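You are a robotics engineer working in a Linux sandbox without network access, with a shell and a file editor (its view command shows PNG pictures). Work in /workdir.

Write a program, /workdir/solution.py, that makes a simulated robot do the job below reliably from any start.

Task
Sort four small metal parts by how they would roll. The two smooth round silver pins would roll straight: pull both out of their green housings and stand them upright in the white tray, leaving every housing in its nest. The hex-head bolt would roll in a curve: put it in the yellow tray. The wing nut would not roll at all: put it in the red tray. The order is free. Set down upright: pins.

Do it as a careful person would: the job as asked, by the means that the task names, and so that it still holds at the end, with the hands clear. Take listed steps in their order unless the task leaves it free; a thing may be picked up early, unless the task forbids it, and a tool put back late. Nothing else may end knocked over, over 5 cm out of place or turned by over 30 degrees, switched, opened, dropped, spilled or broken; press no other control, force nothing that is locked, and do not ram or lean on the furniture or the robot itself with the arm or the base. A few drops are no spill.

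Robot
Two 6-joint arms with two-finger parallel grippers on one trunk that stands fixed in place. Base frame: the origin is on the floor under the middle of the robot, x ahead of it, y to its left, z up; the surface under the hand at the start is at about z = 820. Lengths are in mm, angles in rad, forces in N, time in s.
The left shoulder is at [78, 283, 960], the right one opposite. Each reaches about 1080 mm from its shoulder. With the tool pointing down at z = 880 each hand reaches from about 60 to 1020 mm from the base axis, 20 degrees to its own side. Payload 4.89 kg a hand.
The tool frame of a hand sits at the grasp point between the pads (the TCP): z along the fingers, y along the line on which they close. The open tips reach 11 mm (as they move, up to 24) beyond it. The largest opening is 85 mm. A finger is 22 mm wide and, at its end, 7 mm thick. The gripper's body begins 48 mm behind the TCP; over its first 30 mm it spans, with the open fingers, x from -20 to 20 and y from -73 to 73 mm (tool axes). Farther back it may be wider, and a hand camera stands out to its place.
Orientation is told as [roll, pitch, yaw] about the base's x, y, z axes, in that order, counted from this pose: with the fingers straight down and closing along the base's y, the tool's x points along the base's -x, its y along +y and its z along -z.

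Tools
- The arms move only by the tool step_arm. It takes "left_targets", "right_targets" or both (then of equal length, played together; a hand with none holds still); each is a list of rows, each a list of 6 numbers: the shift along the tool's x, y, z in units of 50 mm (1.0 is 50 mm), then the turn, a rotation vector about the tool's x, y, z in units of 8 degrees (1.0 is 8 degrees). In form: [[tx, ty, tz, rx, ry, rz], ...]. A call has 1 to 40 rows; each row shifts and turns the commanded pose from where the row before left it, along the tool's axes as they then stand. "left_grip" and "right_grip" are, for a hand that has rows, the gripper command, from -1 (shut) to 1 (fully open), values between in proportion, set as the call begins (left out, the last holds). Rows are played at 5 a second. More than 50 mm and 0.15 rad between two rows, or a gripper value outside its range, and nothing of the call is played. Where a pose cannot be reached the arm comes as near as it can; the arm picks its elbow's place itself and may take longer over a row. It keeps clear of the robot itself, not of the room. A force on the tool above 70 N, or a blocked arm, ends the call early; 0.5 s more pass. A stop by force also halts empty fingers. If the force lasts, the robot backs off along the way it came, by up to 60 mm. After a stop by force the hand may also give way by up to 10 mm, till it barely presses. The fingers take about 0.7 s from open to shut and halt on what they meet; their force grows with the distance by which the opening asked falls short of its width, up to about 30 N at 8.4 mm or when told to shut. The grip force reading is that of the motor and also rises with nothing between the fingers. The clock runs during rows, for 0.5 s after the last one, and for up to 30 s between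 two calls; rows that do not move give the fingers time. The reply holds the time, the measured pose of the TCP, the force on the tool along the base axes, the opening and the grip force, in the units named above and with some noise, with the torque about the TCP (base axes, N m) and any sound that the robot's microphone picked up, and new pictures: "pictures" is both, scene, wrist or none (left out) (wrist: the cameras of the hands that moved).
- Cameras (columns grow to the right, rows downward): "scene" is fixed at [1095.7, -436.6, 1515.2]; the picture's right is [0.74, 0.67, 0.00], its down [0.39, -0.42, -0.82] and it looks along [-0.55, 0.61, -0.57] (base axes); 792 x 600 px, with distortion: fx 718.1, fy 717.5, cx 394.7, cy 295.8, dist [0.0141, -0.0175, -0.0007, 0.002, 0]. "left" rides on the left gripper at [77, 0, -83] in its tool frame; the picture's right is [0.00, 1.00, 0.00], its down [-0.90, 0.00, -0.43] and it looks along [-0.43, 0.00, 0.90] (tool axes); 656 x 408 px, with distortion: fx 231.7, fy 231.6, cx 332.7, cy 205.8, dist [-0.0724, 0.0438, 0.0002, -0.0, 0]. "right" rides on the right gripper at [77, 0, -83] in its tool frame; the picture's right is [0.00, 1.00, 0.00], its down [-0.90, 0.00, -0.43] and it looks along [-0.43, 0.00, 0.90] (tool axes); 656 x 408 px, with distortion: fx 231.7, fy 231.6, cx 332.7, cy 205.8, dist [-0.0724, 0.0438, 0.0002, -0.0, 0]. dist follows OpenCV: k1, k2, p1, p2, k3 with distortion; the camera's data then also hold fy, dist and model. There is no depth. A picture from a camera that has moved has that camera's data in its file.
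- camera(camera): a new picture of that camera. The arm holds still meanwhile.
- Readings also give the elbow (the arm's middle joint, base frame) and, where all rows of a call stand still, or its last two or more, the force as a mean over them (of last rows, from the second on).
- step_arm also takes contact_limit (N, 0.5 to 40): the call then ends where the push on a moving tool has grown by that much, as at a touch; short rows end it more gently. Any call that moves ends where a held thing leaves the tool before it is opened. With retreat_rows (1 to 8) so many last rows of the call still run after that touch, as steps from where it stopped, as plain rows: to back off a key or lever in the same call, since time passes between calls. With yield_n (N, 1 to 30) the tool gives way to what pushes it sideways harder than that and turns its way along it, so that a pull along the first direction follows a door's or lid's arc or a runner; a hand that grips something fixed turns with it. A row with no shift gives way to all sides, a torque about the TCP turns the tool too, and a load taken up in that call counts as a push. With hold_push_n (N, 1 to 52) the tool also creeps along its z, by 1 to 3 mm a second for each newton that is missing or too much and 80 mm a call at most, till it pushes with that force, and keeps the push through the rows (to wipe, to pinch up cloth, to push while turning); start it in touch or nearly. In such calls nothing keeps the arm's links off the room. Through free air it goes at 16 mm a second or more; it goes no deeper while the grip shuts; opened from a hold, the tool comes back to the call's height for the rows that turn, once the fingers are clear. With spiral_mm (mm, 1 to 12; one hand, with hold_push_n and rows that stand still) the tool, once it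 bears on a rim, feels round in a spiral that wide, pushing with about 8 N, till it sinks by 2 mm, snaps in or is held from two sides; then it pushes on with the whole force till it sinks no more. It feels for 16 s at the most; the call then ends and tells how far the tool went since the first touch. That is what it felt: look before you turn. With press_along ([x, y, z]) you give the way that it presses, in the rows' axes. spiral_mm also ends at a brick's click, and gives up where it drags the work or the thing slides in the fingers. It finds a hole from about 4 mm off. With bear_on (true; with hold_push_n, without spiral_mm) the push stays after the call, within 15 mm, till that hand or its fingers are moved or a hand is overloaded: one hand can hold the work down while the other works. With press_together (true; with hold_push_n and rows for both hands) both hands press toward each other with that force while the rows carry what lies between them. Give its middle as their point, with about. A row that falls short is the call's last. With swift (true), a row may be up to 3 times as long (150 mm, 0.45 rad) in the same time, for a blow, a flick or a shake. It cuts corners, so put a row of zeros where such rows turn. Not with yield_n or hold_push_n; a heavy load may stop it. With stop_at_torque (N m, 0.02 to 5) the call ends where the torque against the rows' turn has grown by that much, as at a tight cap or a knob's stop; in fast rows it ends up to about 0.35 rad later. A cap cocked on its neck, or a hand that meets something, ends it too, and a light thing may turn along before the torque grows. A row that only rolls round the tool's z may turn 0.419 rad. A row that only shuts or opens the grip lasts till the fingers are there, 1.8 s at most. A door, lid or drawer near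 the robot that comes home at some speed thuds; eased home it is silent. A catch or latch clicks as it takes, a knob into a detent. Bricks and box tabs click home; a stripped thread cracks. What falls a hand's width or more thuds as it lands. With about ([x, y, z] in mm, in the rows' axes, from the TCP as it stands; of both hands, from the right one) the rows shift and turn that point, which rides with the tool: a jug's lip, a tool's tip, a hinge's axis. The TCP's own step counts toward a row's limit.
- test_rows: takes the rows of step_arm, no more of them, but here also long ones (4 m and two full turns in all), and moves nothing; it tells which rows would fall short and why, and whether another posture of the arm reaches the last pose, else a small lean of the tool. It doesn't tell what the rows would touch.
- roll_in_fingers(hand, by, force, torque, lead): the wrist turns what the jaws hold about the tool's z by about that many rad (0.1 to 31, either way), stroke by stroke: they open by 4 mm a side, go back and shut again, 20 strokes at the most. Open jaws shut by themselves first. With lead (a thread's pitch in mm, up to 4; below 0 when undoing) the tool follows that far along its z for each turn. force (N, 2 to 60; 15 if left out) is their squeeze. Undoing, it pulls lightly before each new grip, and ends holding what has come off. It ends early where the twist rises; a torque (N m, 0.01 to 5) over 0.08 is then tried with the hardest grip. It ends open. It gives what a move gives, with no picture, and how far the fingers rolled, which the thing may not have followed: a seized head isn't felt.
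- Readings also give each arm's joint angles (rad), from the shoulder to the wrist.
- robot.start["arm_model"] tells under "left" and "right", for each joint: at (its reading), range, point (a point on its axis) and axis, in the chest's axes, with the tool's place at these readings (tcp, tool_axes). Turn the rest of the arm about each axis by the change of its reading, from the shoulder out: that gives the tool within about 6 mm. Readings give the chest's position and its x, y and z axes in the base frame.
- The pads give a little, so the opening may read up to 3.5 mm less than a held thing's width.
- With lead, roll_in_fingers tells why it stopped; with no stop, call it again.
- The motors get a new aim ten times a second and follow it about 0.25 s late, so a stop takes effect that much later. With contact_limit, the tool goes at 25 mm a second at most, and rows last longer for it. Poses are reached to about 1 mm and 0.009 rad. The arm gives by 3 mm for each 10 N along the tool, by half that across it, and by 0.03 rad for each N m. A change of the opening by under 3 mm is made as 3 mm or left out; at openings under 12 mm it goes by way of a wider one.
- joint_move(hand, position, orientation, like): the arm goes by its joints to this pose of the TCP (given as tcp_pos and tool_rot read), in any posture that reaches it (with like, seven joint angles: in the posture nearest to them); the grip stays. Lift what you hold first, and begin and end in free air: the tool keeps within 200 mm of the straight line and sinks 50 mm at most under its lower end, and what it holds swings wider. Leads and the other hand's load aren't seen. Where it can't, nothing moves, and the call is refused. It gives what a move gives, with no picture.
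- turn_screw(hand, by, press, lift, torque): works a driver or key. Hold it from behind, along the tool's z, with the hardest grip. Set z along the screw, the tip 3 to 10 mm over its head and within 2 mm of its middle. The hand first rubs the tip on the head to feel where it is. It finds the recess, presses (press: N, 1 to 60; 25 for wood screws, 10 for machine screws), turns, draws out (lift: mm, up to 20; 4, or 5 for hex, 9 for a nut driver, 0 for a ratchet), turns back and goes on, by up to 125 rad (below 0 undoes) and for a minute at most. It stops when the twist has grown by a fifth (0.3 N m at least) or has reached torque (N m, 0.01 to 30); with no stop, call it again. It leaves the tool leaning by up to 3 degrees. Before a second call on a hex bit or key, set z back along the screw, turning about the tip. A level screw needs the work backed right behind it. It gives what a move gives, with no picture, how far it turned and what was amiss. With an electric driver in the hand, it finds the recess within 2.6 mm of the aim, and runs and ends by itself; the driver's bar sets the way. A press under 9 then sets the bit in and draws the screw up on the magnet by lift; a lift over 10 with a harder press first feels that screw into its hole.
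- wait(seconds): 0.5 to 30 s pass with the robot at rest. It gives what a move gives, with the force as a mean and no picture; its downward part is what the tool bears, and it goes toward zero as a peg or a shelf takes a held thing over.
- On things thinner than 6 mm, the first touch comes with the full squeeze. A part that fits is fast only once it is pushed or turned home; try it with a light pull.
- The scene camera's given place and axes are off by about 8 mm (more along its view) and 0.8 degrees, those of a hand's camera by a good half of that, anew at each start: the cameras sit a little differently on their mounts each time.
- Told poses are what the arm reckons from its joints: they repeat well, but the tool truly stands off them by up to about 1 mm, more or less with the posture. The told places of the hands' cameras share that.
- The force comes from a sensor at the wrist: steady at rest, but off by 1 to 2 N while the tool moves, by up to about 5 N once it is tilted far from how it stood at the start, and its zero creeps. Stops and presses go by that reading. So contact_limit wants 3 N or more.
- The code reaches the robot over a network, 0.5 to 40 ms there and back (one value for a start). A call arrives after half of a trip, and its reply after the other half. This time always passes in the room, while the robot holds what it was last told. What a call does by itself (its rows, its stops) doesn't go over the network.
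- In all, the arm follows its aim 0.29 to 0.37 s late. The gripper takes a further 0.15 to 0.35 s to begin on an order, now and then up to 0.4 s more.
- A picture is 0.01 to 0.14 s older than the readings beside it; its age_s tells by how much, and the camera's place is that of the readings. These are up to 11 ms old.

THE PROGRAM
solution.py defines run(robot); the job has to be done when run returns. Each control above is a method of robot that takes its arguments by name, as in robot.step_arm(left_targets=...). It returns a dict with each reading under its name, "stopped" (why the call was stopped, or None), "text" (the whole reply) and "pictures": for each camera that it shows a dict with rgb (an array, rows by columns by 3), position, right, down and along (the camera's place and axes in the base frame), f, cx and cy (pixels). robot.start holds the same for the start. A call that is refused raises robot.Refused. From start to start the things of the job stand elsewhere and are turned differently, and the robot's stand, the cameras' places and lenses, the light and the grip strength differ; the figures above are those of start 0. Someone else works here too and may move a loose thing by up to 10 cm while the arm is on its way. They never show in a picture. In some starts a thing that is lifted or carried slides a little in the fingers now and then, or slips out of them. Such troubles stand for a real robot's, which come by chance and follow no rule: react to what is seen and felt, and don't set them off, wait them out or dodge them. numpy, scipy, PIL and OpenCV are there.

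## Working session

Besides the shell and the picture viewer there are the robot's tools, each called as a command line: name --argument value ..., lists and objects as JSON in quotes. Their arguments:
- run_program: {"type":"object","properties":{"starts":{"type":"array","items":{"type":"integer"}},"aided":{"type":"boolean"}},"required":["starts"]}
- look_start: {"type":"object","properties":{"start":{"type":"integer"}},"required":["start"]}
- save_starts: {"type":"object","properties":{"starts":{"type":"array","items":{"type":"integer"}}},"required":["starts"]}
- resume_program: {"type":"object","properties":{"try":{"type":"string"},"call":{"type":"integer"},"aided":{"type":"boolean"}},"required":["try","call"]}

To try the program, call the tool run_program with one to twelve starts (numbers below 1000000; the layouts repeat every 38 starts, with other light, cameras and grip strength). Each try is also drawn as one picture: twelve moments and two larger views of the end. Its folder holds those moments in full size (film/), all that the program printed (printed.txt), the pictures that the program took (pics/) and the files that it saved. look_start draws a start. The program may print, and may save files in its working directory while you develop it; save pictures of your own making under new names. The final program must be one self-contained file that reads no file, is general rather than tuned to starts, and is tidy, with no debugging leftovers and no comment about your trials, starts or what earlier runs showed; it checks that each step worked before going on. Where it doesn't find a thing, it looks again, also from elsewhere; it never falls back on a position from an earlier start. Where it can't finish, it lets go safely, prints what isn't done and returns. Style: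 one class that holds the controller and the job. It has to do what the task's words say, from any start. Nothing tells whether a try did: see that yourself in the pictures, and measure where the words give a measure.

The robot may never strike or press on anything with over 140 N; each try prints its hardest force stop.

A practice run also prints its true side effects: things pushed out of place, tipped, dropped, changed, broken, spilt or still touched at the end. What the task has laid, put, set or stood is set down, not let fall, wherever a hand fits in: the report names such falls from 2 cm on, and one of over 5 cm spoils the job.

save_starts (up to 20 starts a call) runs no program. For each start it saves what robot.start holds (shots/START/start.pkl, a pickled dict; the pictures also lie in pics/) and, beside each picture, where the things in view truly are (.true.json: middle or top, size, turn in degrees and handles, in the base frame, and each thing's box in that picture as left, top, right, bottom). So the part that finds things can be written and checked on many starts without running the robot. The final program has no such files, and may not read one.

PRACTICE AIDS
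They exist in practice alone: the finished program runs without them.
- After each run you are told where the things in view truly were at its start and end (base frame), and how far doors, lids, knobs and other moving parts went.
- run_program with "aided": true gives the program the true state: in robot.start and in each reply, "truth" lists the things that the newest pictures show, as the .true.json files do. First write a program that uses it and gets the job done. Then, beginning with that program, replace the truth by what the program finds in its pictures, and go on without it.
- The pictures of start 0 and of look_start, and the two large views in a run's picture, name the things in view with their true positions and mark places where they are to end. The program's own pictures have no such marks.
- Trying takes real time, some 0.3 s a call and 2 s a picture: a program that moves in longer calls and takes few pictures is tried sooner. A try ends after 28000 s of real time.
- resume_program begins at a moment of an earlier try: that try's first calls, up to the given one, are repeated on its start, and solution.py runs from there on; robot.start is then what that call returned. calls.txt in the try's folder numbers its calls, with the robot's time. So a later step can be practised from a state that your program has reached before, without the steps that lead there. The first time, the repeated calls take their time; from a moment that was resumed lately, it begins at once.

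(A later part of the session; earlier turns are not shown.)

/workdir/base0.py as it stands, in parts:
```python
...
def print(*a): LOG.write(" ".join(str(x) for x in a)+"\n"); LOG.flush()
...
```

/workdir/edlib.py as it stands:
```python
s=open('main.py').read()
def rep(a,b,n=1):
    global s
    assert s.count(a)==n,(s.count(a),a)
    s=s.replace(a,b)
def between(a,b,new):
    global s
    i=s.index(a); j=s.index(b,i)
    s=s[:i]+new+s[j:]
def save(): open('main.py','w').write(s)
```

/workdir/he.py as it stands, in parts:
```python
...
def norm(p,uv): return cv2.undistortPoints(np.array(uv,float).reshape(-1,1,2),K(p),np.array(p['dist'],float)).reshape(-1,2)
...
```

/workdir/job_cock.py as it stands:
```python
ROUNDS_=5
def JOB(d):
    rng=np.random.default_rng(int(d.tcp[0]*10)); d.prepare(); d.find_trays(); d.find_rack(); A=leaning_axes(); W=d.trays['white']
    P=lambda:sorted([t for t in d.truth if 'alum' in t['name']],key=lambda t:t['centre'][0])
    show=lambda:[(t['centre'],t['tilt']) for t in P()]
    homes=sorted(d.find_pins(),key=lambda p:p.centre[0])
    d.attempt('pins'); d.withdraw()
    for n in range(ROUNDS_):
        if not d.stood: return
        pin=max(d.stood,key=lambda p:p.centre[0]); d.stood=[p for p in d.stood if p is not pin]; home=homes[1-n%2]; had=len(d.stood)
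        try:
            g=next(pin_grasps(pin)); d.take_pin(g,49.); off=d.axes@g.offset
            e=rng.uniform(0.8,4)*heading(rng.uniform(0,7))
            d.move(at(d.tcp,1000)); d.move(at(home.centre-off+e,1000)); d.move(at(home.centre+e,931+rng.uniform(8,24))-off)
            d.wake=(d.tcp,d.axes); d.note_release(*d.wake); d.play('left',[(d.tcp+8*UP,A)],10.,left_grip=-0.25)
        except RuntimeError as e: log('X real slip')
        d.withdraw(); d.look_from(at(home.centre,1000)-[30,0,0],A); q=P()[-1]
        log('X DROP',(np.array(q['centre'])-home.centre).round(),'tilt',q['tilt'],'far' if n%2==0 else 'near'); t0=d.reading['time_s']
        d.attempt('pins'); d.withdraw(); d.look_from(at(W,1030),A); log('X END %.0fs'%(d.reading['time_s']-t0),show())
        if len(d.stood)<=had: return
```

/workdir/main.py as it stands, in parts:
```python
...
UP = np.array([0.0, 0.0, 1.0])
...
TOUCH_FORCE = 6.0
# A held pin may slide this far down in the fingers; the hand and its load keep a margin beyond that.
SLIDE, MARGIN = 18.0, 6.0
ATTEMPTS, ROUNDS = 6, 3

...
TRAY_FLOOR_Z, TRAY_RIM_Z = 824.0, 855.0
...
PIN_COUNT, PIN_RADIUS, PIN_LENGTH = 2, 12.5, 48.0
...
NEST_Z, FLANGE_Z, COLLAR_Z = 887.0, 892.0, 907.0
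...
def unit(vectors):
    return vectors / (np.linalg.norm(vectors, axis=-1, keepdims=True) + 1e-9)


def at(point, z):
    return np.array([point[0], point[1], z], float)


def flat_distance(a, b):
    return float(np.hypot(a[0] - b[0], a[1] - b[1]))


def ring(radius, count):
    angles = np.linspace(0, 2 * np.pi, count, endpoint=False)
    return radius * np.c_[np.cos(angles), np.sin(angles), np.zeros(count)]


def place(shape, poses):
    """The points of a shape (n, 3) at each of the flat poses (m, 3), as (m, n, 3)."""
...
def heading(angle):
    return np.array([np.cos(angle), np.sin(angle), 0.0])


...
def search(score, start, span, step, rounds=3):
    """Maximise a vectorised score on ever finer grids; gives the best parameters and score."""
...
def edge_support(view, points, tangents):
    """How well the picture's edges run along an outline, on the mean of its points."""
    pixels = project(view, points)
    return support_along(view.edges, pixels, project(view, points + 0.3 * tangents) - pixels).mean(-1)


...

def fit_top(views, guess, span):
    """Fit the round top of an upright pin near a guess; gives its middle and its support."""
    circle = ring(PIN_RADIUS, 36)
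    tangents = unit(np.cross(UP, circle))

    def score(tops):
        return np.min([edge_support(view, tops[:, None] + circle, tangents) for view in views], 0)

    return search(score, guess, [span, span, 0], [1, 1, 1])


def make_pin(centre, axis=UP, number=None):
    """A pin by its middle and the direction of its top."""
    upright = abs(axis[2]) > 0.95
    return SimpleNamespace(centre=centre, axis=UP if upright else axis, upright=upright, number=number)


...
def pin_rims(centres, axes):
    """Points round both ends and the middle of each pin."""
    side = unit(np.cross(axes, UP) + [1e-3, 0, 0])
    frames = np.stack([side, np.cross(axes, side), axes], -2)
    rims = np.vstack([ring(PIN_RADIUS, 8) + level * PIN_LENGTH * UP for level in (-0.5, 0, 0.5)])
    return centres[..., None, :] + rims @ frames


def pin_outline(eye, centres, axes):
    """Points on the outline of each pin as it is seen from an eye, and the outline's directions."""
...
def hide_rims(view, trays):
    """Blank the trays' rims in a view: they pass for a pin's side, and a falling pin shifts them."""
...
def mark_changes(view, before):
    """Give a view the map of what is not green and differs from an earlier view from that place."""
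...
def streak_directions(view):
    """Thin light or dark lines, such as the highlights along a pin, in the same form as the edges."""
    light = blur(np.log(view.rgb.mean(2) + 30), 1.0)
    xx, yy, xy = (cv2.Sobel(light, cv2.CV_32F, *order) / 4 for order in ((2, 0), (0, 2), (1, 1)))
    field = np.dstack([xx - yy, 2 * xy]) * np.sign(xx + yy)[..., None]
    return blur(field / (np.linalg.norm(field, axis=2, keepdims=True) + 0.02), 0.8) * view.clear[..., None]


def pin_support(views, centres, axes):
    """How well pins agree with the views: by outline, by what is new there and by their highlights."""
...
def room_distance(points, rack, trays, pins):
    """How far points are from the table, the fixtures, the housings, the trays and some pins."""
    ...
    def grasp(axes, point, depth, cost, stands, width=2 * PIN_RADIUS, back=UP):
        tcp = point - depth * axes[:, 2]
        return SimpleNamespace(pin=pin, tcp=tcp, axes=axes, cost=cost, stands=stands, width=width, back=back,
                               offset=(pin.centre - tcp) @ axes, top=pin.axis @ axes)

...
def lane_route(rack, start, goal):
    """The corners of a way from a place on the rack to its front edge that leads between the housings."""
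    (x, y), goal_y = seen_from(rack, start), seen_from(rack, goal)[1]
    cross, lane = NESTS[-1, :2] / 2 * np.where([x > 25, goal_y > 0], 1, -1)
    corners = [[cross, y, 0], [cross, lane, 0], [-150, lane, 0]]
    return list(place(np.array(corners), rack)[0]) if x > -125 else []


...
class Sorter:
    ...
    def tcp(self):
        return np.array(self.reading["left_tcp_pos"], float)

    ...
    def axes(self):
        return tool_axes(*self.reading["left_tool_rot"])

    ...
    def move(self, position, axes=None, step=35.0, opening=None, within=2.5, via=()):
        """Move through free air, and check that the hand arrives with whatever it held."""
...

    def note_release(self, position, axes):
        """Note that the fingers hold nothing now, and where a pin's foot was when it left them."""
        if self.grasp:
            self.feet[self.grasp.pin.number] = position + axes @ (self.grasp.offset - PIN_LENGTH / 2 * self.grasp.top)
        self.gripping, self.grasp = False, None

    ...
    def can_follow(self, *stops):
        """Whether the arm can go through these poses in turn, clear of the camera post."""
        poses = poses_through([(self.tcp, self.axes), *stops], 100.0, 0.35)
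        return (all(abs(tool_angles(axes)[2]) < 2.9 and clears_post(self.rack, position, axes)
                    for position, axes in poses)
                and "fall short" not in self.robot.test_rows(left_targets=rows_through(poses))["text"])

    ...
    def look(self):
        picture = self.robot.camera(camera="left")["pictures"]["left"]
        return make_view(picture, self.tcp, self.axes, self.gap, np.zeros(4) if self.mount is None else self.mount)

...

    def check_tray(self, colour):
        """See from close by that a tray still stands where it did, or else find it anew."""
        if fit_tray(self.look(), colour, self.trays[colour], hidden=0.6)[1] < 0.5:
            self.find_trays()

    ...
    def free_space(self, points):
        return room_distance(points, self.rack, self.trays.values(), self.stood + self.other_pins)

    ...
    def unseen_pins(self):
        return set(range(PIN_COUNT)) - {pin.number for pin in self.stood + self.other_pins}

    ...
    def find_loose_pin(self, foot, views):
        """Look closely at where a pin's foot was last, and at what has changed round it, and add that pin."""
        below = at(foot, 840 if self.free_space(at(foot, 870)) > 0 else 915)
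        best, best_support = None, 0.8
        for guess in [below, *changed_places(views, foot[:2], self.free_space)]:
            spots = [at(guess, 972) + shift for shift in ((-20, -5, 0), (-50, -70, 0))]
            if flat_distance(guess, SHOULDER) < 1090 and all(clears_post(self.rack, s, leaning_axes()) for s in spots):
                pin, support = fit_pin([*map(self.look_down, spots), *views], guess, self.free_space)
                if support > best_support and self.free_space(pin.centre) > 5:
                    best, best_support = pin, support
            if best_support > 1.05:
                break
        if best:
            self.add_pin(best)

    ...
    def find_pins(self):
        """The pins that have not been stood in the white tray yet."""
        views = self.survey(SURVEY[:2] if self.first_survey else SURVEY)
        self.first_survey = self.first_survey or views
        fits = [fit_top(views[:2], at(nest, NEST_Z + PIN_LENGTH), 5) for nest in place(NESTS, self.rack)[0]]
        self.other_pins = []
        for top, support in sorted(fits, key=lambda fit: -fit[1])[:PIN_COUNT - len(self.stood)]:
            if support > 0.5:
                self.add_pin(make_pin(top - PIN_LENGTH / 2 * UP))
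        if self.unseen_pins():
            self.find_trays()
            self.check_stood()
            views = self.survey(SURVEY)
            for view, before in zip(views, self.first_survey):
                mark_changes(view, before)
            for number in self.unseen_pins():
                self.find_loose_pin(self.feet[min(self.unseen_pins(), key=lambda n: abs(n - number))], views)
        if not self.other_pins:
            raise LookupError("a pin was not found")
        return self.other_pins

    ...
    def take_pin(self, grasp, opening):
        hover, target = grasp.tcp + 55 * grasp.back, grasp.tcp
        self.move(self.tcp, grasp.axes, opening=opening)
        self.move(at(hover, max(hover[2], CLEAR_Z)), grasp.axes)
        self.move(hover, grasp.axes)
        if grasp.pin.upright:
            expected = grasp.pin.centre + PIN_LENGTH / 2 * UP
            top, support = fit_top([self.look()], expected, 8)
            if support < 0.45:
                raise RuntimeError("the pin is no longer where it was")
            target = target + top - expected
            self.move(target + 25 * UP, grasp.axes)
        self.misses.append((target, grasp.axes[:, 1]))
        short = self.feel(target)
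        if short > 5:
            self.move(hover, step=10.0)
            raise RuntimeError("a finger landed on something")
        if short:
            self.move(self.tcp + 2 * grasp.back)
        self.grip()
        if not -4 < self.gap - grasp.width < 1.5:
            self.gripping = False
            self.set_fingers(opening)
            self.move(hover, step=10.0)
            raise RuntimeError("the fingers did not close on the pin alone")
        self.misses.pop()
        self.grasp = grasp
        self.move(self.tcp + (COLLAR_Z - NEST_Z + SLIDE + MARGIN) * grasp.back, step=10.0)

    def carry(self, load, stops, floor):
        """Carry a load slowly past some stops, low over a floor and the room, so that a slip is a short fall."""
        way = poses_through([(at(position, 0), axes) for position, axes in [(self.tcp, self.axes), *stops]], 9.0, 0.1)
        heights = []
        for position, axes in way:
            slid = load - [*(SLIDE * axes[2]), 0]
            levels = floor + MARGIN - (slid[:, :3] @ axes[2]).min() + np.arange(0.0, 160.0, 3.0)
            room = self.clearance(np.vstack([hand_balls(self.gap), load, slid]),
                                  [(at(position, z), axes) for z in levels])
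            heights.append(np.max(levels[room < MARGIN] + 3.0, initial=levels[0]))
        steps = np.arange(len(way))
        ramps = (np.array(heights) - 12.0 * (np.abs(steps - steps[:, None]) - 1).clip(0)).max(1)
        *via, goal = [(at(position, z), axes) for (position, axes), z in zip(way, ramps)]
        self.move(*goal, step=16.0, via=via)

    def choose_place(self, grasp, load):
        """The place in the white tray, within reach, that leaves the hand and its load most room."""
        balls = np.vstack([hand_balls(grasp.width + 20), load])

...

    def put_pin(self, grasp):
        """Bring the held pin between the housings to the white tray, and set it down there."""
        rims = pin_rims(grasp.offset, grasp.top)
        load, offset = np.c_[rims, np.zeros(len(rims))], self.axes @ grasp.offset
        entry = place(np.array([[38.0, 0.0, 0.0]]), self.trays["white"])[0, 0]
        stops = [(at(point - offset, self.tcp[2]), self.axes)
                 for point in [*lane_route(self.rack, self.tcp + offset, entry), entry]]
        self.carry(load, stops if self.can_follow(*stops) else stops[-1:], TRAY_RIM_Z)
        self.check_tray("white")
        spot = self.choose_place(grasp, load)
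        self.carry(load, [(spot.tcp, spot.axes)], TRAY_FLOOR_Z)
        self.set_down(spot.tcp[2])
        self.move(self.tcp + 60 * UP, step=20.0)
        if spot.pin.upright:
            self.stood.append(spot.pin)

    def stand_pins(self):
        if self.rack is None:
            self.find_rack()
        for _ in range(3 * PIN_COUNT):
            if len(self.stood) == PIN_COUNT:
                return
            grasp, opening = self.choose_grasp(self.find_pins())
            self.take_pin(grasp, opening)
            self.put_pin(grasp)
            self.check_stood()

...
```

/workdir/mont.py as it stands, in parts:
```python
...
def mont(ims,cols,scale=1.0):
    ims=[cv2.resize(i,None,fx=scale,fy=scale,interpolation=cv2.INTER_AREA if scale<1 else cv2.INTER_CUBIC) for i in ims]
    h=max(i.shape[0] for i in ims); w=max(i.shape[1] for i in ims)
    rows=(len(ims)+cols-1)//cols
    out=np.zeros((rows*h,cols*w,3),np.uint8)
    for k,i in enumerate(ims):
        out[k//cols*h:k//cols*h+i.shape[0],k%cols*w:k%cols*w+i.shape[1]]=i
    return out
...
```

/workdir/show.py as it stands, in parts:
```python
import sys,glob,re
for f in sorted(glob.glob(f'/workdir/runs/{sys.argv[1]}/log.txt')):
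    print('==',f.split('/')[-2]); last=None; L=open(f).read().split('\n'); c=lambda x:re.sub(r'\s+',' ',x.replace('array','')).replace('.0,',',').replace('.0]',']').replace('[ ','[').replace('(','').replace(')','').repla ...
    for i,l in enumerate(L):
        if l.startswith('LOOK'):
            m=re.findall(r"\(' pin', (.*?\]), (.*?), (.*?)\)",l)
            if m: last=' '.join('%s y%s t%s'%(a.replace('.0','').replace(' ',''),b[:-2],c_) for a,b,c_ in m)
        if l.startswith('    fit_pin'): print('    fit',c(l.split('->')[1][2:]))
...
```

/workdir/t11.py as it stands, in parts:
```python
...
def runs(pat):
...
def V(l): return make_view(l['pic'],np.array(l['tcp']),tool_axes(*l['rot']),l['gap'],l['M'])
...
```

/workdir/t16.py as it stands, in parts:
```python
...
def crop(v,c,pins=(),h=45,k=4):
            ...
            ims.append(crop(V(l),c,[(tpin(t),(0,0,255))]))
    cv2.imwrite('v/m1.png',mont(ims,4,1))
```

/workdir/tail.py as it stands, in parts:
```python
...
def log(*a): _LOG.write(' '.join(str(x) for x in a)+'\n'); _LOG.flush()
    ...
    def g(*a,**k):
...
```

run_program --starts '[40,44,56]' --aided true

```text
start 40: the program ran to its end; ended at 267 s after 143 calls; force stops 0; side effects: short pin tipped; short pin on the floor; short pin was dropped, not set down; picture: runs/017_start40/film.png
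truly, at the start (base frame, mm): short aluminium pin middle [871.0, 179.0, 911.0], turned -90.0 degrees; pass tray top [590.0, 55.0, 822.0], turned -90.0 degrees; short aluminium pin middle [972.0, 179.0, 911.0], turned -90.0 degrees; bolt middle [424.0, -40.0, 829.0], turned 80.0 degrees; hold tray middle [590.0, 195.0, 837.0], turned -90.0 degrees; wing nut middle [375.0, -45.0, 830.0], turned -118.0 degrees; reject tray middle [590.0, -85.0, 837.0], turned -90.0 degrees; inspect button middle [555.0, 312.0, 880.0], slid to -0.0 (shut 0.0, open 4.0); recipe dial middle [555.0, 367.0, 880.0], turned to -45.0 degrees (shut -45.0, open 45.0); beacon switch middle [555.0, 422.0, 880.0], turned to 90.0 degrees (shut 0.0, open 90.0); camera switch middle [555.0, 475.0, 880.0], turned to 90.0 degrees (shut 0.0, open 90.0); pin block middle [585.0, -225.0, 832.0], turned 0.0 degrees; bearing housing middle [772.0, 179.0, 897.0], turned -91.0 degrees; pass tray middle [590.0, 55.0, 837.0], turned -90.0 degrees; laptop power plug middle [540.0, -347.0, 865.0], turned 90.0 degrees; bearing housing middle [772.0, -86.0, 898.0], turned -91.0 degrees
truly, at the end (base frame, mm): short aluminium pin middle [549.0, 52.0, 848.0], turned -90.0 degrees; pass tray top [590.0, 55.0, 822.0], turned -90.0 degrees; short aluminium pin middle [274.0, 2490.0, 13.0], turned -84.0 degrees; bolt middle [424.0, -40.0, 829.0], turned 80.0 degrees; hold tray middle [590.0, 195.0, 837.0], turned -90.0 degrees; wing nut middle [375.0, -45.0, 830.0], turned -118.0 degrees; reject tray middle [590.0, -85.0, 837.0], turned -90.0 degrees; pass tray middle [590.0, 55.0, 837.0], turned -90.0 degrees; bearing housing middle [772.0, 19.0, 897.0], turned -90.0 degrees; bearing housing middle [772.0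, 99.0, 897.0], turned -90.0 degrees; bearing housing middle [772.0, 179.0, 897.0], turned -91.0 degrees; bearing housing middle [772.0, -86.0, 898.0], turned -91.0 degrees; inspect button middle [555.0, 312.0, 880.0], slid to -0.0 (shut 0.0, open 4.0); bearing housing middle [871.0, 19.0, 897.0], turned -90.0 degrees; bearing housing middle [871.0, 99.0, 897.0], turned -90.0 degrees; bearing housing middle [772.0, -168.0, 898.0], turned -90.0 degrees
truly, parts that move: inspect button slides from 0 (shut) to 4 (open) mm: -0 at the start, -0 to -0 on the way, -0 at the end; recipe dial turns from -45 (shut) to 45 (open) degrees: -45 at the start, -45 to -45 on the way, -45 at the end; beacon switch turns from 0 (shut) to 90 (open) degrees: 90 at the start, 90 to 90 on the way, 90 at the end; camera switch turns from 0 (shut) to 90 (open) degrees: 90 at the start, 90 to 90 on the way, 90 at the end
a pin was not found

start 44: the program ran to its end; ended at 267 s after 143 calls; force stops 0; side effects: short pin tipped; short pin on the floor; picture: runs/017_start44/film.png
truly, at the start (base frame, mm): short aluminium pin middle [871.0, 129.0, 911.0], turned -90.0 degrees; pass tray top [590.0, 5.0, 822.0], turned -90.0 degrees; short aluminium pin middle [972.0, 129.0, 911.0], turned -90.0 degrees; bolt middle [370.0, 57.0, 829.0], turned 88.0 degrees; hold tray middle [608.0, 167.0, 839.0], turned -90.0 degrees; wing nut middle [430.0, -103.0, 830.0], turned 19.0 degrees; reject tray middle [590.0, -135.0, 837.0], turned -90.0 degrees; inspect button middle [555.0, 262.0, 880.0], slid to -0.0 (shut 0.0, open 4.0); recipe dial middle [555.0, 317.0, 880.0], turned to -45.0 degrees (shut -45.0, open 45.0); pin block middle [585.0, -275.0, 832.0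], turned 0.0 degrees; laptop power plug middle [540.0, -397.0, 865.0], turned 90.0 degrees; beacon switch middle [555.0, 372.0, 880.0], turned to 90.0 degrees (shut 0.0, open 90.0); bearing housing middle [772.0, -218.0, 898.0], turned -90.0 degrees; bearing housing middle [772.0, -136.0, 898.0], turned -91.0 degrees; bearing housing middle [772.0, -298.0, 898.0], turned -90.0 degrees; camera switch middle [555.0, 425.0, 880.0], turned to 90.0 degrees (shut 0.0, open 90.0)
truly, at the end (base frame, mm): short aluminium pin middle [549.0, 4.0, 848.0], turned -91.0 degrees; pass tray top [590.0, 5.0, 822.0], turned -90.0 degrees; bolt middle [370.0, 57.0, 829.0], turned 88.0 degrees; hold tray middle [608.0, 167.0, 839.0], turned -90.0 degrees; wing nut middle [430.0, -103.0, 830.0], turned 19.0 degrees; reject tray middle [590.0, -135.0, 837.0], turned -90.0 degrees; pass tray middle [590.0, 5.0, 837.0], turned -90.0 degrees; bearing housing middle [772.0, -31.0, 897.0], turned -90.0 degrees; bearing housing middle [772.0, 48.0, 897.0], turned -90.0 degrees; bearing housing middle [772.0, 129.0, 897.0], turned -91.0 degrees; bearing housing middle [772.0, -136.0, 898.0], turned -91.0 degrees; inspect button middle [555.0, 262.0, 880.0], slid to -0.0 (shut 0.0, open 4.0); bearing housing middle [871.0, -32.0, 897.0], turned -90.0 degrees; bearing housing middle [871.0, 49.0, 897.0], turned -90.0 degrees; bearing housing middle [772.0, -218.0, 898.0], turned -90.0 degrees; bearing housing middle [871.0, 129.0, 897.0], turned -90.0 degrees
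truly, parts that move: inspect button slides from 0 (shut) to 4 (open) mm: -0 at the start, -0 to -0 on the way, -0 at the end; recipe dial turns from -45 (shut) to 45 (open) degrees: -45 at the start, -45 to -45 on the way, -45 at the end; beacon switch turns from 0 (shut) to 90 (open) degrees: 90 at the start, 90 to 90 on the way, 90 at the end; camera switch turns from 0 (shut) to 90 (open) degrees: 90 at the start, 90 to 90 on the way, 90 at the end
a pin was not found

start 56: the program ran to its end; ended at 921 s after 539 calls; force stops 0; side effects: none; picture: runs/017_start56/film.png
truly, at the start (base frame, mm): short aluminium pin middle [921.0, 179.0, 911.0], turned -90.0 degrees; pass tray top [640.0, 55.0, 822.0], turned -90.0 degrees; short aluminium pin middle [1022.0, 179.0, 911.0], turned -90.0 degrees; bolt middle [495.0, 174.0, 829.0], turned 110.0 degrees; hold tray middle [640.0, 195.0, 837.0], turned -90.0 degrees; wing nut middle [444.0, -69.0, 830.0], turned 4.0 degrees; reject tray middle [640.0, -85.0, 837.0], turned -90.0 degrees; beacon switch middle [605.0, 422.0, 880.0], turned to 90.0 degrees (shut 0.0, open 90.0); recipe dial middle [605.0, 367.0, 880.0], turned to -45.0 degrees (shut -45.0, open 45.0); camera switch middle [605.0, 475.0, 880.0], turned to 90.0 degrees (shut 0.0, open 90.0); inspect button middle [605.0, 312.0, 880.0], slid to -0.0 (shut 0.0, open 4.0); laptop power plug middle [590.0, -347.0, 865.0], turned 90.0 degrees; pin block middle [635.0, -225.0, 832.0], turned 0.0 degrees; bearing housing middle [822.0, 179.0, 897.0], turned -91.0 degrees; pass tray middle [640.0, 55.0, 837.0], turned -90.0 degrees
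truly, at the end (base frame, mm): short aluminium pin middle [593.0, 55.0, 848.0], turned -72.0 degrees; pass tray top [640.0, 55.0, 822.0], turned -90.0 degrees; short aluminium pin middle [1030.0, 183.0, 925.0], turned 90.0 degrees; bolt middle [495.0, 174.0, 829.0], turned 110.0 degrees; hold tray middle [640.0, 195.0, 837.0], turned -90.0 degrees; wing nut middle [444.0, -69.0, 830.0], turned 4.0 degrees; reject tray middle [640.0, -85.0, 837.0], turned -90.0 degrees; pass tray middle [640.0, 55.0, 837.0], turned -90.0 degrees; bearing housing middle [822.0, 19.0, 897.0], turned -90.0 degrees; bearing housing middle [822.0, 99.0, 897.0], turned -90.0 degrees; bearing housing middle [820.0, 180.0, 897.0], turned -90.0 degrees; bearing housing middle [822.0, -86.0, 898.0], turned -91.0 degrees; inspect button middle [605.0, 312.0, 880.0], slid to -0.0 (shut 0.0, open 4.0); bearing housing middle [921.0, 19.0, 897.0], turned -90.0 degrees; bearing housing middle [921.0, 99.0, 897.0], turned -90.0 degrees; bearing housing middle [822.0, -168.0, 898.0], turned -90.0 degrees
truly, parts that move: beacon switch turns from 0 (shut) to 90 (open) degrees: 90 at the start, 90 to 90 on the way, 90 at the end; recipe dial turns from -45 (shut) to 45 (open) degrees: -45 at the start, -45 to -45 on the way, -45 at the end; camera switch turns from 0 (shut) to 90 (open) degrees: 90 at the start, 90 to 90 on the way, 90 at the end; inspect button slides from 0 (shut) to 4 (open) mm: -0 at the start, -0 to -0 on the way, -0 at the end
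pins: the fingers are empty
pins: the fingers are empty
a pin was not found
```

```bash
cd /workdir; python3 show.py '017_*'
```

```text
== 017_start40
  X DROP [-420 -126 -63] tilt 0 far
    fit  [975.8,185.3,926 ],[-47,-59,65],0.56
    fit  [1007.3,179 ,902.7],[9,100,-2],0.46
    fit  [992.3,196.3,911.2],[-94,34,-4],0.45
    fit  [910.8,198.5,905.2],[99,8,-7],0.51
    fit  [988.3,206.8,901.7],[100,5,-7],0.49
    fit  [1103.3,187.3,831.7],[97,24,-7],0.32
    fit  [1115.3,189.5,830.7],[98,20,-2],0.42
  X END 132s [[274,2490,13],90,[549,52,848],0]
  printed: a pin was not found
== 017_start44
  X DROP [995 -56 -898] tilt 90 far
    fit  [971 ,105.6,902.2],[-100,5,5],0.45
    fit  [1006.8,125.6,903.2],[5,100,0],0.47
    fit  [1007 ,138.6,903 ],[-2,100,-7],0.49
    fit  [913.8,148.1,905 ],[100,5,-6],0.55
    fit  [1007.8,127.3,903.2],[-11,99,7],0.46
    fit  [1099.8,125.8,847 ],[0,0,100],0.46
    fit  [956.3,112.1,915 ],[0,0,100],0.52
  X END 131s [[549,4,848],0,[1966,73,13],90]
  printed: a pin was not found
== 017_start56
    fit  [872.5,140.6,915 ],[0,0,100],1.76
    GRASP [872.5 140.6 915 ] [0 0 100] stands True rot [0 40 -155] open 49.0 cost 0.0 | T [872,141,914] y-91 t0 [1022,179,911] y-90 t0
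    fit  [877.5,93.8,915 ],[0,0,100],1.44
    GRASP [877.5 93.8 915 ] [0 0 100] stands True rot [0 40 -155] open 49.0 cost 0.0 | T [877,94,914] y-76 t0 [1022,179,911] y-90 t0
  X real slip
  X DROP [-377 -108 -74] tilt 90 far
    fit  [647.4,71.5,837 ],[-81,59,-4],1.31
    GRASP [647.4 71.5 837 ] [-81 59 -4] stands False rot [0 -2 -36] open 49.0 cost 1.18 | T [596,54,848] y-76 t0 [646,71,837] y-125 t90
    fit  [676.9,50.7,834.5],[100,0,-1],1.21
    GRASP [676.9 50.7 834.5] [-100 -0 1] stands True rot [0 -24 0] open 49.0 cost 0.0 | T [596,54,848] y-76 t0 [676,50,837] y-91 t90
  X END 161s [[596,54,848],0,[675,53,848],0]
  X DROP [-2 -2 0] tilt 0 near
  X END 40s [[596,54,848],0,[676,53,848],0]
  X real slip
  X DROP [-346 -123 -63] tilt 0 far
    fit  [678.4,57.3,847 ],[0,0,100],1.56
  X END 73s [[596,54,848],0,[675,53,848],0]
  X DROP [-59 9 -8] tilt 90 near
    fit  [918.4,154.6,901.2],[-99,15,-5],0.5
    fit  [865.2,189.4,900.7],[16,99,2],1.18
    GRASP [865.2 189.4 900.7] [-16 -99 -2] stands False rot [1 -15 -10] open 72.0 cost 1.5 | T [596,54,848] y-76 t0 [863,189,903] y-10 t90
    fit  [678.2,52.8,834.5],[-100,-0,1],1.3
    GRASP [678.2 52.8 834.5] [-100 -0 1] stands True rot [0 -24 0] open 49.0 cost 0.0 | T [596,54,848] y-76 t0 [677,52,837] y-90 t90
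  X END 189s [[593,55,848],0,[675,53,848],0]
  X DROP [7 4 14] tilt 26 far
    fit  [1031.3,182.2,924.3],[37,16,92],0.75
    fit  [1037.8,184.7,929.1],[0,0,100],0.65
    fit  [1031.5,182.4,924.3],[37,15,92],0.74
    fit  [971 ,186.4,903.7],[-100,2,-4],0.69
    fit  [1106 ,214.2,915 ],[0,0,100],0.52
    fit  [1054 ,122.7,900 ],[-1,100,0],0.46
    fit  [1020 ,136.2,902 ],[100,1,-7],0.56
  X END 132s [[593,55,848],0,[1030,183,925],26]
  printed: pins: the fingers are empty / pins: the fingers are empty / a pin was not found
```

```bash
cd /workdir && cat > t24.py <<'E'
from t16 import *
ims=[]
def slide(v,top):
    circle=ring(PIN_RADIUS,36); tang=unit(np.cross(UP,circle))
    sc=lambda t: edge_support(v,t[:,None]+circle,tang)
    return search(sc,top-8*UP,[3,3,14],[1,1,1])
for pat in('013_*','017_*','016_*'):
  for L in runs(pat):
    for l in L:
        if 'check_tray' in l['tag'] and 24<l['gap']<26 and abs(l['rot'][1]-.7)<.05:
            v=V(l); t=min([t for t in l['truth'] if 'alum' in t['name']],key=lambda t:np.linalg.norm(np.array(t['centre'])-l['tcp']))
            top=np.array(t['centre'])+24*UP
            if t['tilt']>170: continue
            f,s=slide(v,top); print(l['run'],(top-l['tcp']).round(1),t['tilt'],'err',(f-top).round(1),round(s,2))
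            ims.append(crop(v,top,[(make_pin(f-24*UP),(0,0,255))],h=60,k=2))
cv2.imwrite('v/m1.png',mont(ims[:18],6,1))
E
python3 t24.py
```

```text
013_start41 [ 8.1  3.1 -4.1] 0 err [ 0.5  1.2 -4. ] 0.66
013_start41 [ 8.9  3.1 -2.8] 1 err [ 0.   1.5 -3.2] 0.66
013_start42 [ 9.   4.2 -1.3] 0 err [ 0.  -0.2 -1.2] 0.68
013_start46 [ 8.9  4.3 -1.3] 0 err [ 0.2  0.2 -3.5] 0.65
013_start46 [ 9.2  3.9 -0.7] 0 err [ 0.   0.2 -3. ] 0.65
013_start56 [ 8.2  4.  -3.7] 0 err [ 1.  -0.5 -1.2] 0.66
013_start56 [ 7.6  4.1 -3.6] 0 err [ 1.5 -0.8 -1. ] 0.67
017_start40 [5.  2.7 0.1] 0 err [ 0.2 -0.5 -2.8] 0.66
017_start40 [4.9 2.7 0.5] 0 err [ 1.2 -0.2 -3.5] 0.65
017_start44 [ 5.6  2.4 -1.2] 0 err [ 1.  -0.2 -7. ] 0.55
017_start44 [5.6 2.9 0.2] 0 err [ 1.2 -0.8 -6.5] 0.54
017_start56 [ 5.3  2.  -0.6] 0 err [ 1.   0.  -0.8] 0.65
017_start56 [ 5.8  2.5 -2.2] 0 err [ 0.5 -0.2 -1. ] 0.66
017_start56 [5.2 2.5 0.7] 0 err [ 1.5 -0.5 -1. ] 0.66
017_start56 [4.9 1.9 1. ] 0 err [ 1.   0.  -1.8] 0.64
016_start41 [ 5.8  2.5 -0.9] 0 err [-0.5  0.8 -2.5] 0.65
016_start41 [ 6.4  2.4 -1.2] 0 err [ 0.   1.2 -3.2] 0.65
016_start46 [ 5.   2.7 -3.4] 0 err [ 0.8  0.2 -3. ] 0.66
016_start46 [ 5.6  3.2 -0.1] 0 err [ 0.2 -0.2 -3.5] 0.65
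016_start56 [5.3 2.2 0.3] 0 err [ 1.   0.  -0.5] 0.63
016_start56 [ 6.2  2.6 -0.8] 0 err [ 0.8 -0.5 -0.2] 0.66
016_start56 [ 5.6  2.7 -0.1] 1 err [ 1.  -0.5 -0.8] 0.68
```

View /workdir/v/m1.png

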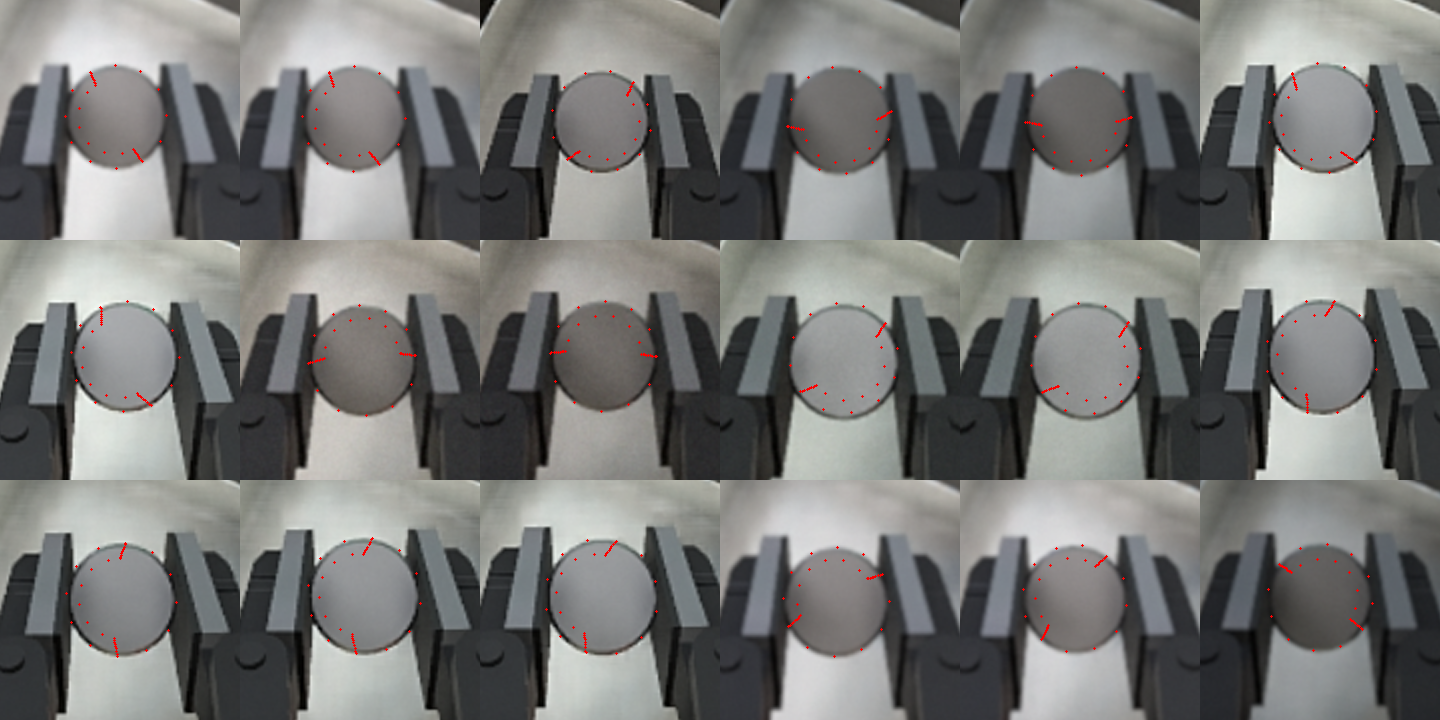

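```bash
cd /workdir && cat > ed4.py <<'E'
from edlib import *
rep('''# A held pin may slide this far down in the fingers; the hand and its load keep a margin beyond that.
SLIDE, MARGIN = 18.0, 6.0
''','''# A held pin may slide this far down in the fingers; the hand and its load keep a margin from the room.
SLIDE, MARGIN = 18.0, 6.0
''')
rep('''def fit_top(views, guess, span):''','''def fit_top(views, guess, span, height_span=0):''')
rep('''[span, span, 0], [1, 1, 1])''','''[span, span, height_span], [1, 1, 1])''')
rep('''        self.grasp = grasp
        self.move(self.tcp + (COLLAR_Z - NEST_Z + SLIDE + MARGIN) * grasp.back, step=10.0)

    def carry(self, load, stops, floor):
        """Carry a load slowly past some stops, low over a floor and the room, so that a slip is a short fall."""
''','''        self.grasp = grasp

    def top_in_hand(self, grasp):
        """How high over the TCP the top of the held, upright pin is seen, or None."""
        expected = self.tcp + self.axes @ grasp.offset + PIN_LENGTH / 2 * UP
        top, support = fit_top([self.look()], expected - 10 * UP, 4, 16)
        return top[2] - self.tcp[2] if support > 0.35 else None

    def lift_pin(self, grasp):
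        """Draw the pin out; gives how far it may have slid in the fingers without that being seen."""
        before = self.top_in_hand(grasp) if grasp.pin.upright else None
        self.move(self.tcp + (COLLAR_Z - NEST_Z + MARGIN + 2) * grasp.back, step=10.0)
        after = None if before is None else self.top_in_hand(grasp)
        if after is None:
            return SLIDE
        grasp.offset = grasp.offset - max(before - after, 0.0) * grasp.top
        return 0.0

    def carry(self, load, stops, floor, slide=SLIDE):
        """Carry a load slowly past some stops, low over a floor and the room, so that a slip is a short fall."""
''')
rep('''            slid = load - [*(SLIDE * axes[2]), 0]''','''            slid = load - [*(slide * axes[2]), 0]''')
between('''    def put_pin(self, grasp):''','''        self.check_tray("white")''','''    def put_pin(self, grasp, slide):
        """Bring the held pin between the housings to the white tray, and set it down there."""
        rims = pin_rims(grasp.offset, grasp.top)
        load, offset = np.c_[rims, np.zeros(len(rims))], self.axes @ grasp.offset
        entry = place(np.array([[38.0, 0.0, 0.0]]), self.trays["white"])[0, 0]
        *corners, goal = [(at(point - offset, self.tcp[2]), self.axes)
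                          for point in [*lane_route(self.rack, self.tcp + offset, entry), entry]]
        if corners and self.can_follow(corners[0]):
            self.carry(load, corners[:1], COLLAR_Z + 2, slide)
        self.carry(load, [*corners[1:], goal] if self.can_follow(*corners[1:], goal) else [goal], TRAY_RIM_Z)
''')
rep('''            self.put_pin(grasp)
''','''            self.put_pin(grasp, self.lift_pin(grasp))
''')
save()
E
python3 ed4.py; cat > t25.py <<'E'
from t16 import *
import main
L=next(runs('017_start56'))
S=[i for i,l in enumerate(L) if 'survey' in l['tag']]; first=[hide_rims(V(L[i]),L[i]['trays'].values()) for i in S[:6]]
last=[hide_rims(V(L[i]),L[i]['trays'].values()) for i in S[-6:]]
for v,b in zip(last,first): mark_changes(v,b)
C=[V(L[S[-1]+k]) for k in(1,2)]; print([L[S[-1]+k]['tag'] for k in(1,2)])
rack=L[-1]['rack']; fs=lambda p:room_distance(p,rack,L[-1]['trays'].values(),[])
pin=make_pin(np.array([1031.3,182.2,924.3]),unit(np.array([37,16,92.])))
views=sorted(C+last,key=lambda v:np.linalg.norm(v.eye-pin.centre))[:4]
for v in views: v.streaks=streak_directions(v)
for v in views:
    pts,tan=pin_outline(v.eye,pin.centre[None],pin.axis[None])
    print(v.eye.round(),pin_support([v],pin.centre[None],pin.axis[None]).round(2),'top',edge_support(v,pts[:,:12],tan[:,:12]).round(2),'all',edge_support(v,pts,tan).round(2))
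rims=pin_rims(pin.centre,pin.axis); room=fs(rims); print(room.round(1),(rims[:,2]-rims[:,2].min()).round(1))
cv2.imwrite('v/m1.png',mont([crop(v,pin.centre,[(pin,(0,0,255))]) for v in views],4,1))
E
python3 t25.py
```

```text
['find_loose_pin/look_down/look_from', 'find_loose_pin/look_down/look_from']
[1004.  180. 1076.] [0.67] top [0.62] all [0.75]
[ 975.  115. 1076.] [0.56] top [0.65] all [0.66]
[ 857.   -5. 1135.] [0.85] top [0.57] all [0.64]
[ 759.  137. 1136.] [1.12] top [0.44] all [0.7]
[-2.5 -0.7  2.2  3.9  3.4  2.1  0.4 -1.1 17.3 13.8 12.3 13.8 17.3 22.
 24.  20.9 39.5 36.9 35.8 36.5 39.3 42.9 44.7 42.8] [ 5.   1.5  0.   1.5  5.   8.6 10.   8.6 27.  23.5 22.  23.5 27.  30.5
 32.  30.5 49.  45.4 44.  45.4 49.  52.5 54.  52.5]
```

View /workdir/v/m1.png

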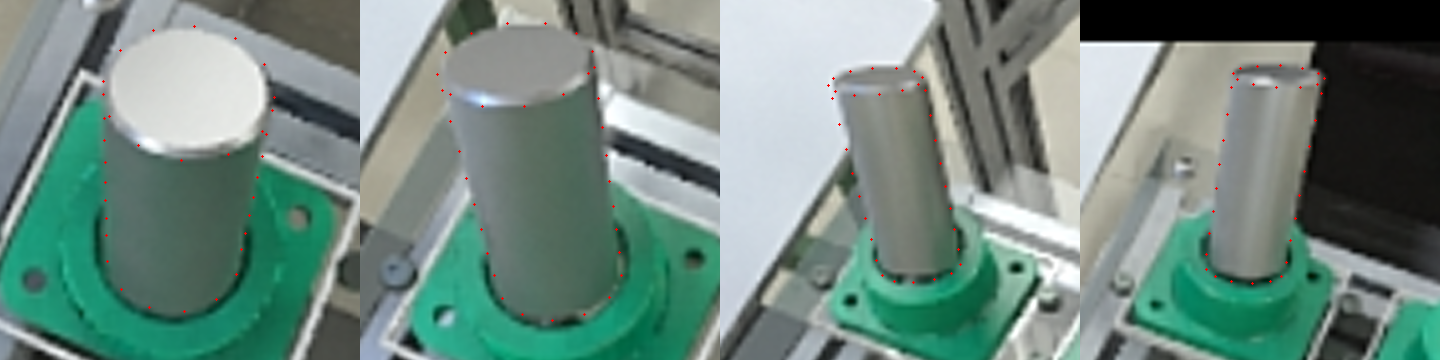

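```bash
cd /workdir && cat > ed5.py <<'E'
from edlib import *
rep('''                if support > best_support and self.free_space(pin.centre) > 5:''','''                support += 0.15 * (flat_distance(pin.centre, foot) < 30)
                if support > best_support and self.free_space(pin.centre) > 5:''')
rep('''            if best_support > 1.05:''','''            if best_support > 1.1:''')
rep('''            for number in self.unseen_pins():
                self.find_loose_pin(self.feet[min(self.unseen_pins(), key=lambda n: abs(n - number))], views)
''','''            for number in range(PIN_COUNT):
                if number in self.unseen_pins():
                    self.find_loose_pin(self.feet[number], views)
''')
save()
E
python3 ed5.py; python3 - <<'E'
s=open('/workdir/job_cock.py').read()
s=s.replace("d.take_pin(g,49.); off","d.take_pin(g,49.); d.lift_pin(g); off").replace("rng.uniform(0.8,4)*heading(rng.uniform(0,7))","rng.uniform(1,3)*heading(rng.uniform(0,7))-[rng.choice([0,0,6,14]),0,0]").replace("931+rng.uniform(8,24)","931+rng.uniform(2,8)").replace("ROUNDS_=5","ROUNDS_=6")
open('/workdir/job_cock.py','w').write(s)
t=open('/workdir/tail.py').read()
t=t.replace("    def note_release(","""    def lift_pin(self,g):
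        o=g.offset.copy(); r=super().lift_pin(g); log('SLIDE',round(float(np.linalg.norm(g.offset-o)),1),r); return r
    def note_release(""")
open('/workdir/tail.py','w').write(t)
E
cat main.py tail.py job_cock.py > solution.py; python3 -c "import solution"
```

```text
(no output)
```

run_program --starts '[40,44,56]' --aided true

```text
start 40: the program ran to its end; ended at 762 s after 493 calls; force stops 0; side effects: none; picture: runs/018_start40/film.png
truly, at the start (base frame, mm): short aluminium pin middle [871.0, 179.0, 911.0], turned -90.0 degrees; pass tray top [590.0, 55.0, 822.0], turned -90.0 degrees; short aluminium pin middle [972.0, 179.0, 911.0], turned -90.0 degrees; bolt middle [424.0, -40.0, 829.0], turned 80.0 degrees; hold tray middle [590.0, 195.0, 837.0], turned -90.0 degrees; wing nut middle [375.0, -45.0, 830.0], turned -118.0 degrees; reject tray middle [590.0, -85.0, 837.0], turned -90.0 degrees; inspect button middle [555.0, 312.0, 880.0], slid to -0.0 (shut 0.0, open 4.0); recipe dial middle [555.0, 367.0, 880.0], turned to -45.0 degrees (shut -45.0, open 45.0); beacon switch middle [555.0, 422.0, 880.0], turned to 90.0 degrees (shut 0.0, open 90.0); camera switch middle [555.0, 475.0, 880.0], turned to 90.0 degrees (shut 0.0, open 90.0); pin block middle [585.0, -225.0, 832.0], turned 0.0 degrees; bearing housing middle [772.0, 179.0, 897.0], turned -91.0 degrees; pass tray middle [590.0, 55.0, 837.0], turned -90.0 degrees; laptop power plug middle [540.0, -347.0, 865.0], turned 90.0 degrees; bearing housing middle [772.0, -86.0, 898.0], turned -91.0 degrees
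truly, at the end (base frame, mm): short aluminium pin middle [549.0, 54.0, 848.0], turned -87.0 degrees; pass tray top [590.0, 55.0, 822.0], turned -90.0 degrees; short aluminium pin middle [631.0, 54.0, 848.0], turned 88.0 degrees; bolt middle [424.0, -40.0, 829.0], turned 80.0 degrees; hold tray middle [590.0, 195.0, 837.0], turned -90.0 degrees; wing nut middle [375.0, -45.0, 830.0], turned -118.0 degrees; reject tray middle [590.0, -85.0, 837.0], turned -90.0 degrees; pass tray middle [590.0, 55.0, 837.0], turned -90.0 degrees; bearing housing middle [772.0, 19.0, 897.0], turned -90.0 degrees; bearing housing middle [772.0, 99.0, 897.0], turned -90.0 degrees; bearing housing middle [772.0, 179.0, 897.0], turned -91.0 degrees; bearing housing middle [772.0, -86.0, 898.0], turned -91.0 degrees; inspect button middle [555.0, 312.0, 880.0], slid to -0.0 (shut 0.0, open 4.0); bearing housing middle [871.0, 19.0, 897.0], turned -90.0 degrees; bearing housing middle [871.0, 99.0, 897.0], turned -90.0 degrees; bearing housing middle [772.0, -168.0, 898.0], turned -90.0 degrees
truly, parts that move: inspect button slides from 0 (shut) to 4 (open) mm: -0 at the start, -0 to -0 on the way, -0 at the end; recipe dial turns from -45 (shut) to 45 (open) degrees: -45 at the start, -45 to -45 on the way, -45 at the end; beacon switch turns from 0 (shut) to 90 (open) degrees: 90 at the start, 90 to 90 on the way, 90 at the end; camera switch turns from 0 (shut) to 90 (open) degrees: 90 at the start, 90 to 90 on the way, 90 at the end

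start 44: the program ran to its end; ended at 753 s after 505 calls; force stops 0; side effects: short pin tipped; picture: runs/018_start44/film.png
truly, at the start (base frame, mm): short aluminium pin middle [871.0, 129.0, 911.0], turned -90.0 degrees; pass tray top [590.0, 5.0, 822.0], turned -90.0 degrees; short aluminium pin middle [972.0, 129.0, 911.0], turned -90.0 degrees; bolt middle [370.0, 57.0, 829.0], turned 88.0 degrees; hold tray middle [608.0, 167.0, 839.0], turned -90.0 degrees; wing nut middle [430.0, -103.0, 830.0], turned 19.0 degrees; reject tray middle [590.0, -135.0, 837.0], turned -90.0 degrees; inspect button middle [555.0, 262.0, 880.0], slid to -0.0 (shut 0.0, open 4.0); recipe dial middle [555.0, 317.0, 880.0], turned to -45.0 degrees (shut -45.0, open 45.0); pin block middle [585.0, -275.0, 832.0], turned 0.0 degrees; laptop power plug middle [540.0, -397.0, 865.0], turned 90.0 degrees; beacon switch middle [555.0, 372.0, 880.0], turned to 90.0 degrees (shut 0.0, open 90.0); bearing housing middle [772.0, -218.0, 898.0], turned -90.0 degrees; bearing housing middle [772.0, -136.0, 898.0], turned -91.0 degrees; bearing housing middle [772.0, -298.0, 898.0], turned -90.0 degrees; camera switch middle [555.0, 425.0, 880.0], turned to 90.0 degrees (shut 0.0, open 90.0)
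truly, at the end (base frame, mm): short aluminium pin middle [547.0, 3.0, 848.0], turned -90.0 degrees; pass tray top [590.0, 5.0, 822.0], turned -90.0 degrees; short aluminium pin middle [903.0, 104.0, 912.0], turned -145.0 degrees; bolt middle [370.0, 57.0, 829.0], turned 88.0 degrees; hold tray middle [608.0, 167.0, 839.0], turned -90.0 degrees; wing nut middle [430.0, -103.0, 830.0], turned 19.0 degrees; reject tray middle [590.0, -135.0, 837.0], turned -90.0 degrees; pass tray middle [590.0, 5.0, 837.0], turned -90.0 degrees; bearing housing middle [772.0, -31.0, 897.0], turned -90.0 degrees; bearing housing middle [772.0, 48.0, 897.0], turned -90.0 degrees; bearing housing middle [772.0, 129.0, 897.0], turned -91.0 degrees; bearing housing middle [772.0, -136.0, 898.0], turned -91.0 degrees; inspect button middle [555.0, 262.0, 880.0], slid to -0.0 (shut 0.0, open 4.0); bearing housing middle [871.0, -32.0, 897.0], turned -90.0 degrees; bearing housing middle [871.0, 49.0, 897.0], turned -90.0 degrees; bearing housing middle [772.0, -218.0, 898.0], turned -90.0 degrees
truly, parts that move: inspect button slides from 0 (shut) to 4 (open) mm: -0 at the start, -0 to -0 on the way, -0 at the end; recipe dial turns from -45 (shut) to 45 (open) degrees: -45 at the start, -45 to -45 on the way, -45 at the end; beacon switch turns from 0 (shut) to 90 (open) degrees: 90 at the start, 90 to 90 on the way, 90 at the end; camera switch turns from 0 (shut) to 90 (open) degrees: 90 at the start, 90 to 90 on the way, 90 at the end
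pins: the fingers did not close on the pin alone
the fingers cannot get at a pin

start 56: the program ran to its end; ended at 708 s after 511 calls; force stops 0; side effects: short pin tipped; picture: runs/018_start56/film.png
truly, at the start (base frame, mm): short aluminium pin middle [921.0, 179.0, 911.0], turned -90.0 degrees; pass tray top [640.0, 55.0, 822.0], turned -90.0 degrees; short aluminium pin middle [1022.0, 179.0, 911.0], turned -90.0 degrees; bolt middle [495.0, 174.0, 829.0], turned 110.0 degrees; hold tray middle [640.0, 195.0, 837.0], turned -90.0 degrees; wing nut middle [444.0, -69.0, 830.0], turned 4.0 degrees; reject tray middle [640.0, -85.0, 837.0], turned -90.0 degrees; beacon switch middle [605.0, 422.0, 880.0], turned to 90.0 degrees (shut 0.0, open 90.0); recipe dial middle [605.0, 367.0, 880.0], turned to -45.0 degrees (shut -45.0, open 45.0); camera switch middle [605.0, 475.0, 880.0], turned to 90.0 degrees (shut 0.0, open 90.0); inspect button middle [605.0, 312.0, 880.0], slid to -0.0 (shut 0.0, open 4.0); laptop power plug middle [590.0, -347.0, 865.0], turned 90.0 degrees; pin block middle [635.0, -225.0, 832.0], turned 0.0 degrees; bearing housing middle [822.0, 179.0, 897.0], turned -91.0 degrees; pass tray middle [640.0, 55.0, 837.0], turned -90.0 degrees
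truly, at the end (base frame, mm): short aluminium pin middle [593.0, 57.0, 848.0], turned -92.0 degrees; pass tray top [641.0, 65.0, 822.0], turned -87.0 degrees; short aluminium pin middle [1000.0, 150.0, 911.0], turned -20.0 degrees; bolt middle [495.0, 174.0, 829.0], turned 110.0 degrees; hold tray middle [640.0, 197.0, 837.0], turned -89.0 degrees; wing nut middle [444.0, -69.0, 830.0], turned 4.0 degrees; reject tray middle [640.0, -85.0, 837.0], turned -90.0 degrees; pass tray middle [641.0, 65.0, 837.0], turned -87.0 degrees; bearing housing middle [822.0, 19.0, 897.0], turned -90.0 degrees; bearing housing middle [822.0, 99.0, 897.0], turned -90.0 degrees; bearing housing middle [822.0, 179.0, 897.0], turned -91.0 degrees; bearing housing middle [822.0, -86.0, 898.0], turned -91.0 degrees; inspect button middle [605.0, 312.0, 880.0], slid to -0.0 (shut 0.0, open 4.0); bearing housing middle [921.0, 19.0, 897.0], turned -90.0 degrees; bearing housing middle [921.0, 99.0, 897.0], turned -90.0 degrees; bearing housing middle [822.0, -168.0, 898.0], turned -90.0 degrees
truly, parts that move: beacon switch turns from 0 (shut) to 90 (open) degrees: 90 at the start, 90 to 90 on the way, 90 at the end; recipe dial turns from -45 (shut) to 45 (open) degrees: -45 at the start, -45 to -45 on the way, -45 at the end; camera switch turns from 0 (shut) to 90 (open) degrees: 90 at the start, 90 to 90 on the way, 90 at the end; inspect button slides from 0 (shut) to 4 (open) mm: -0 at the start, -0 to -0 on the way, -0 at the end
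pins: the fingers are empty
the fingers cannot get at a pin
```

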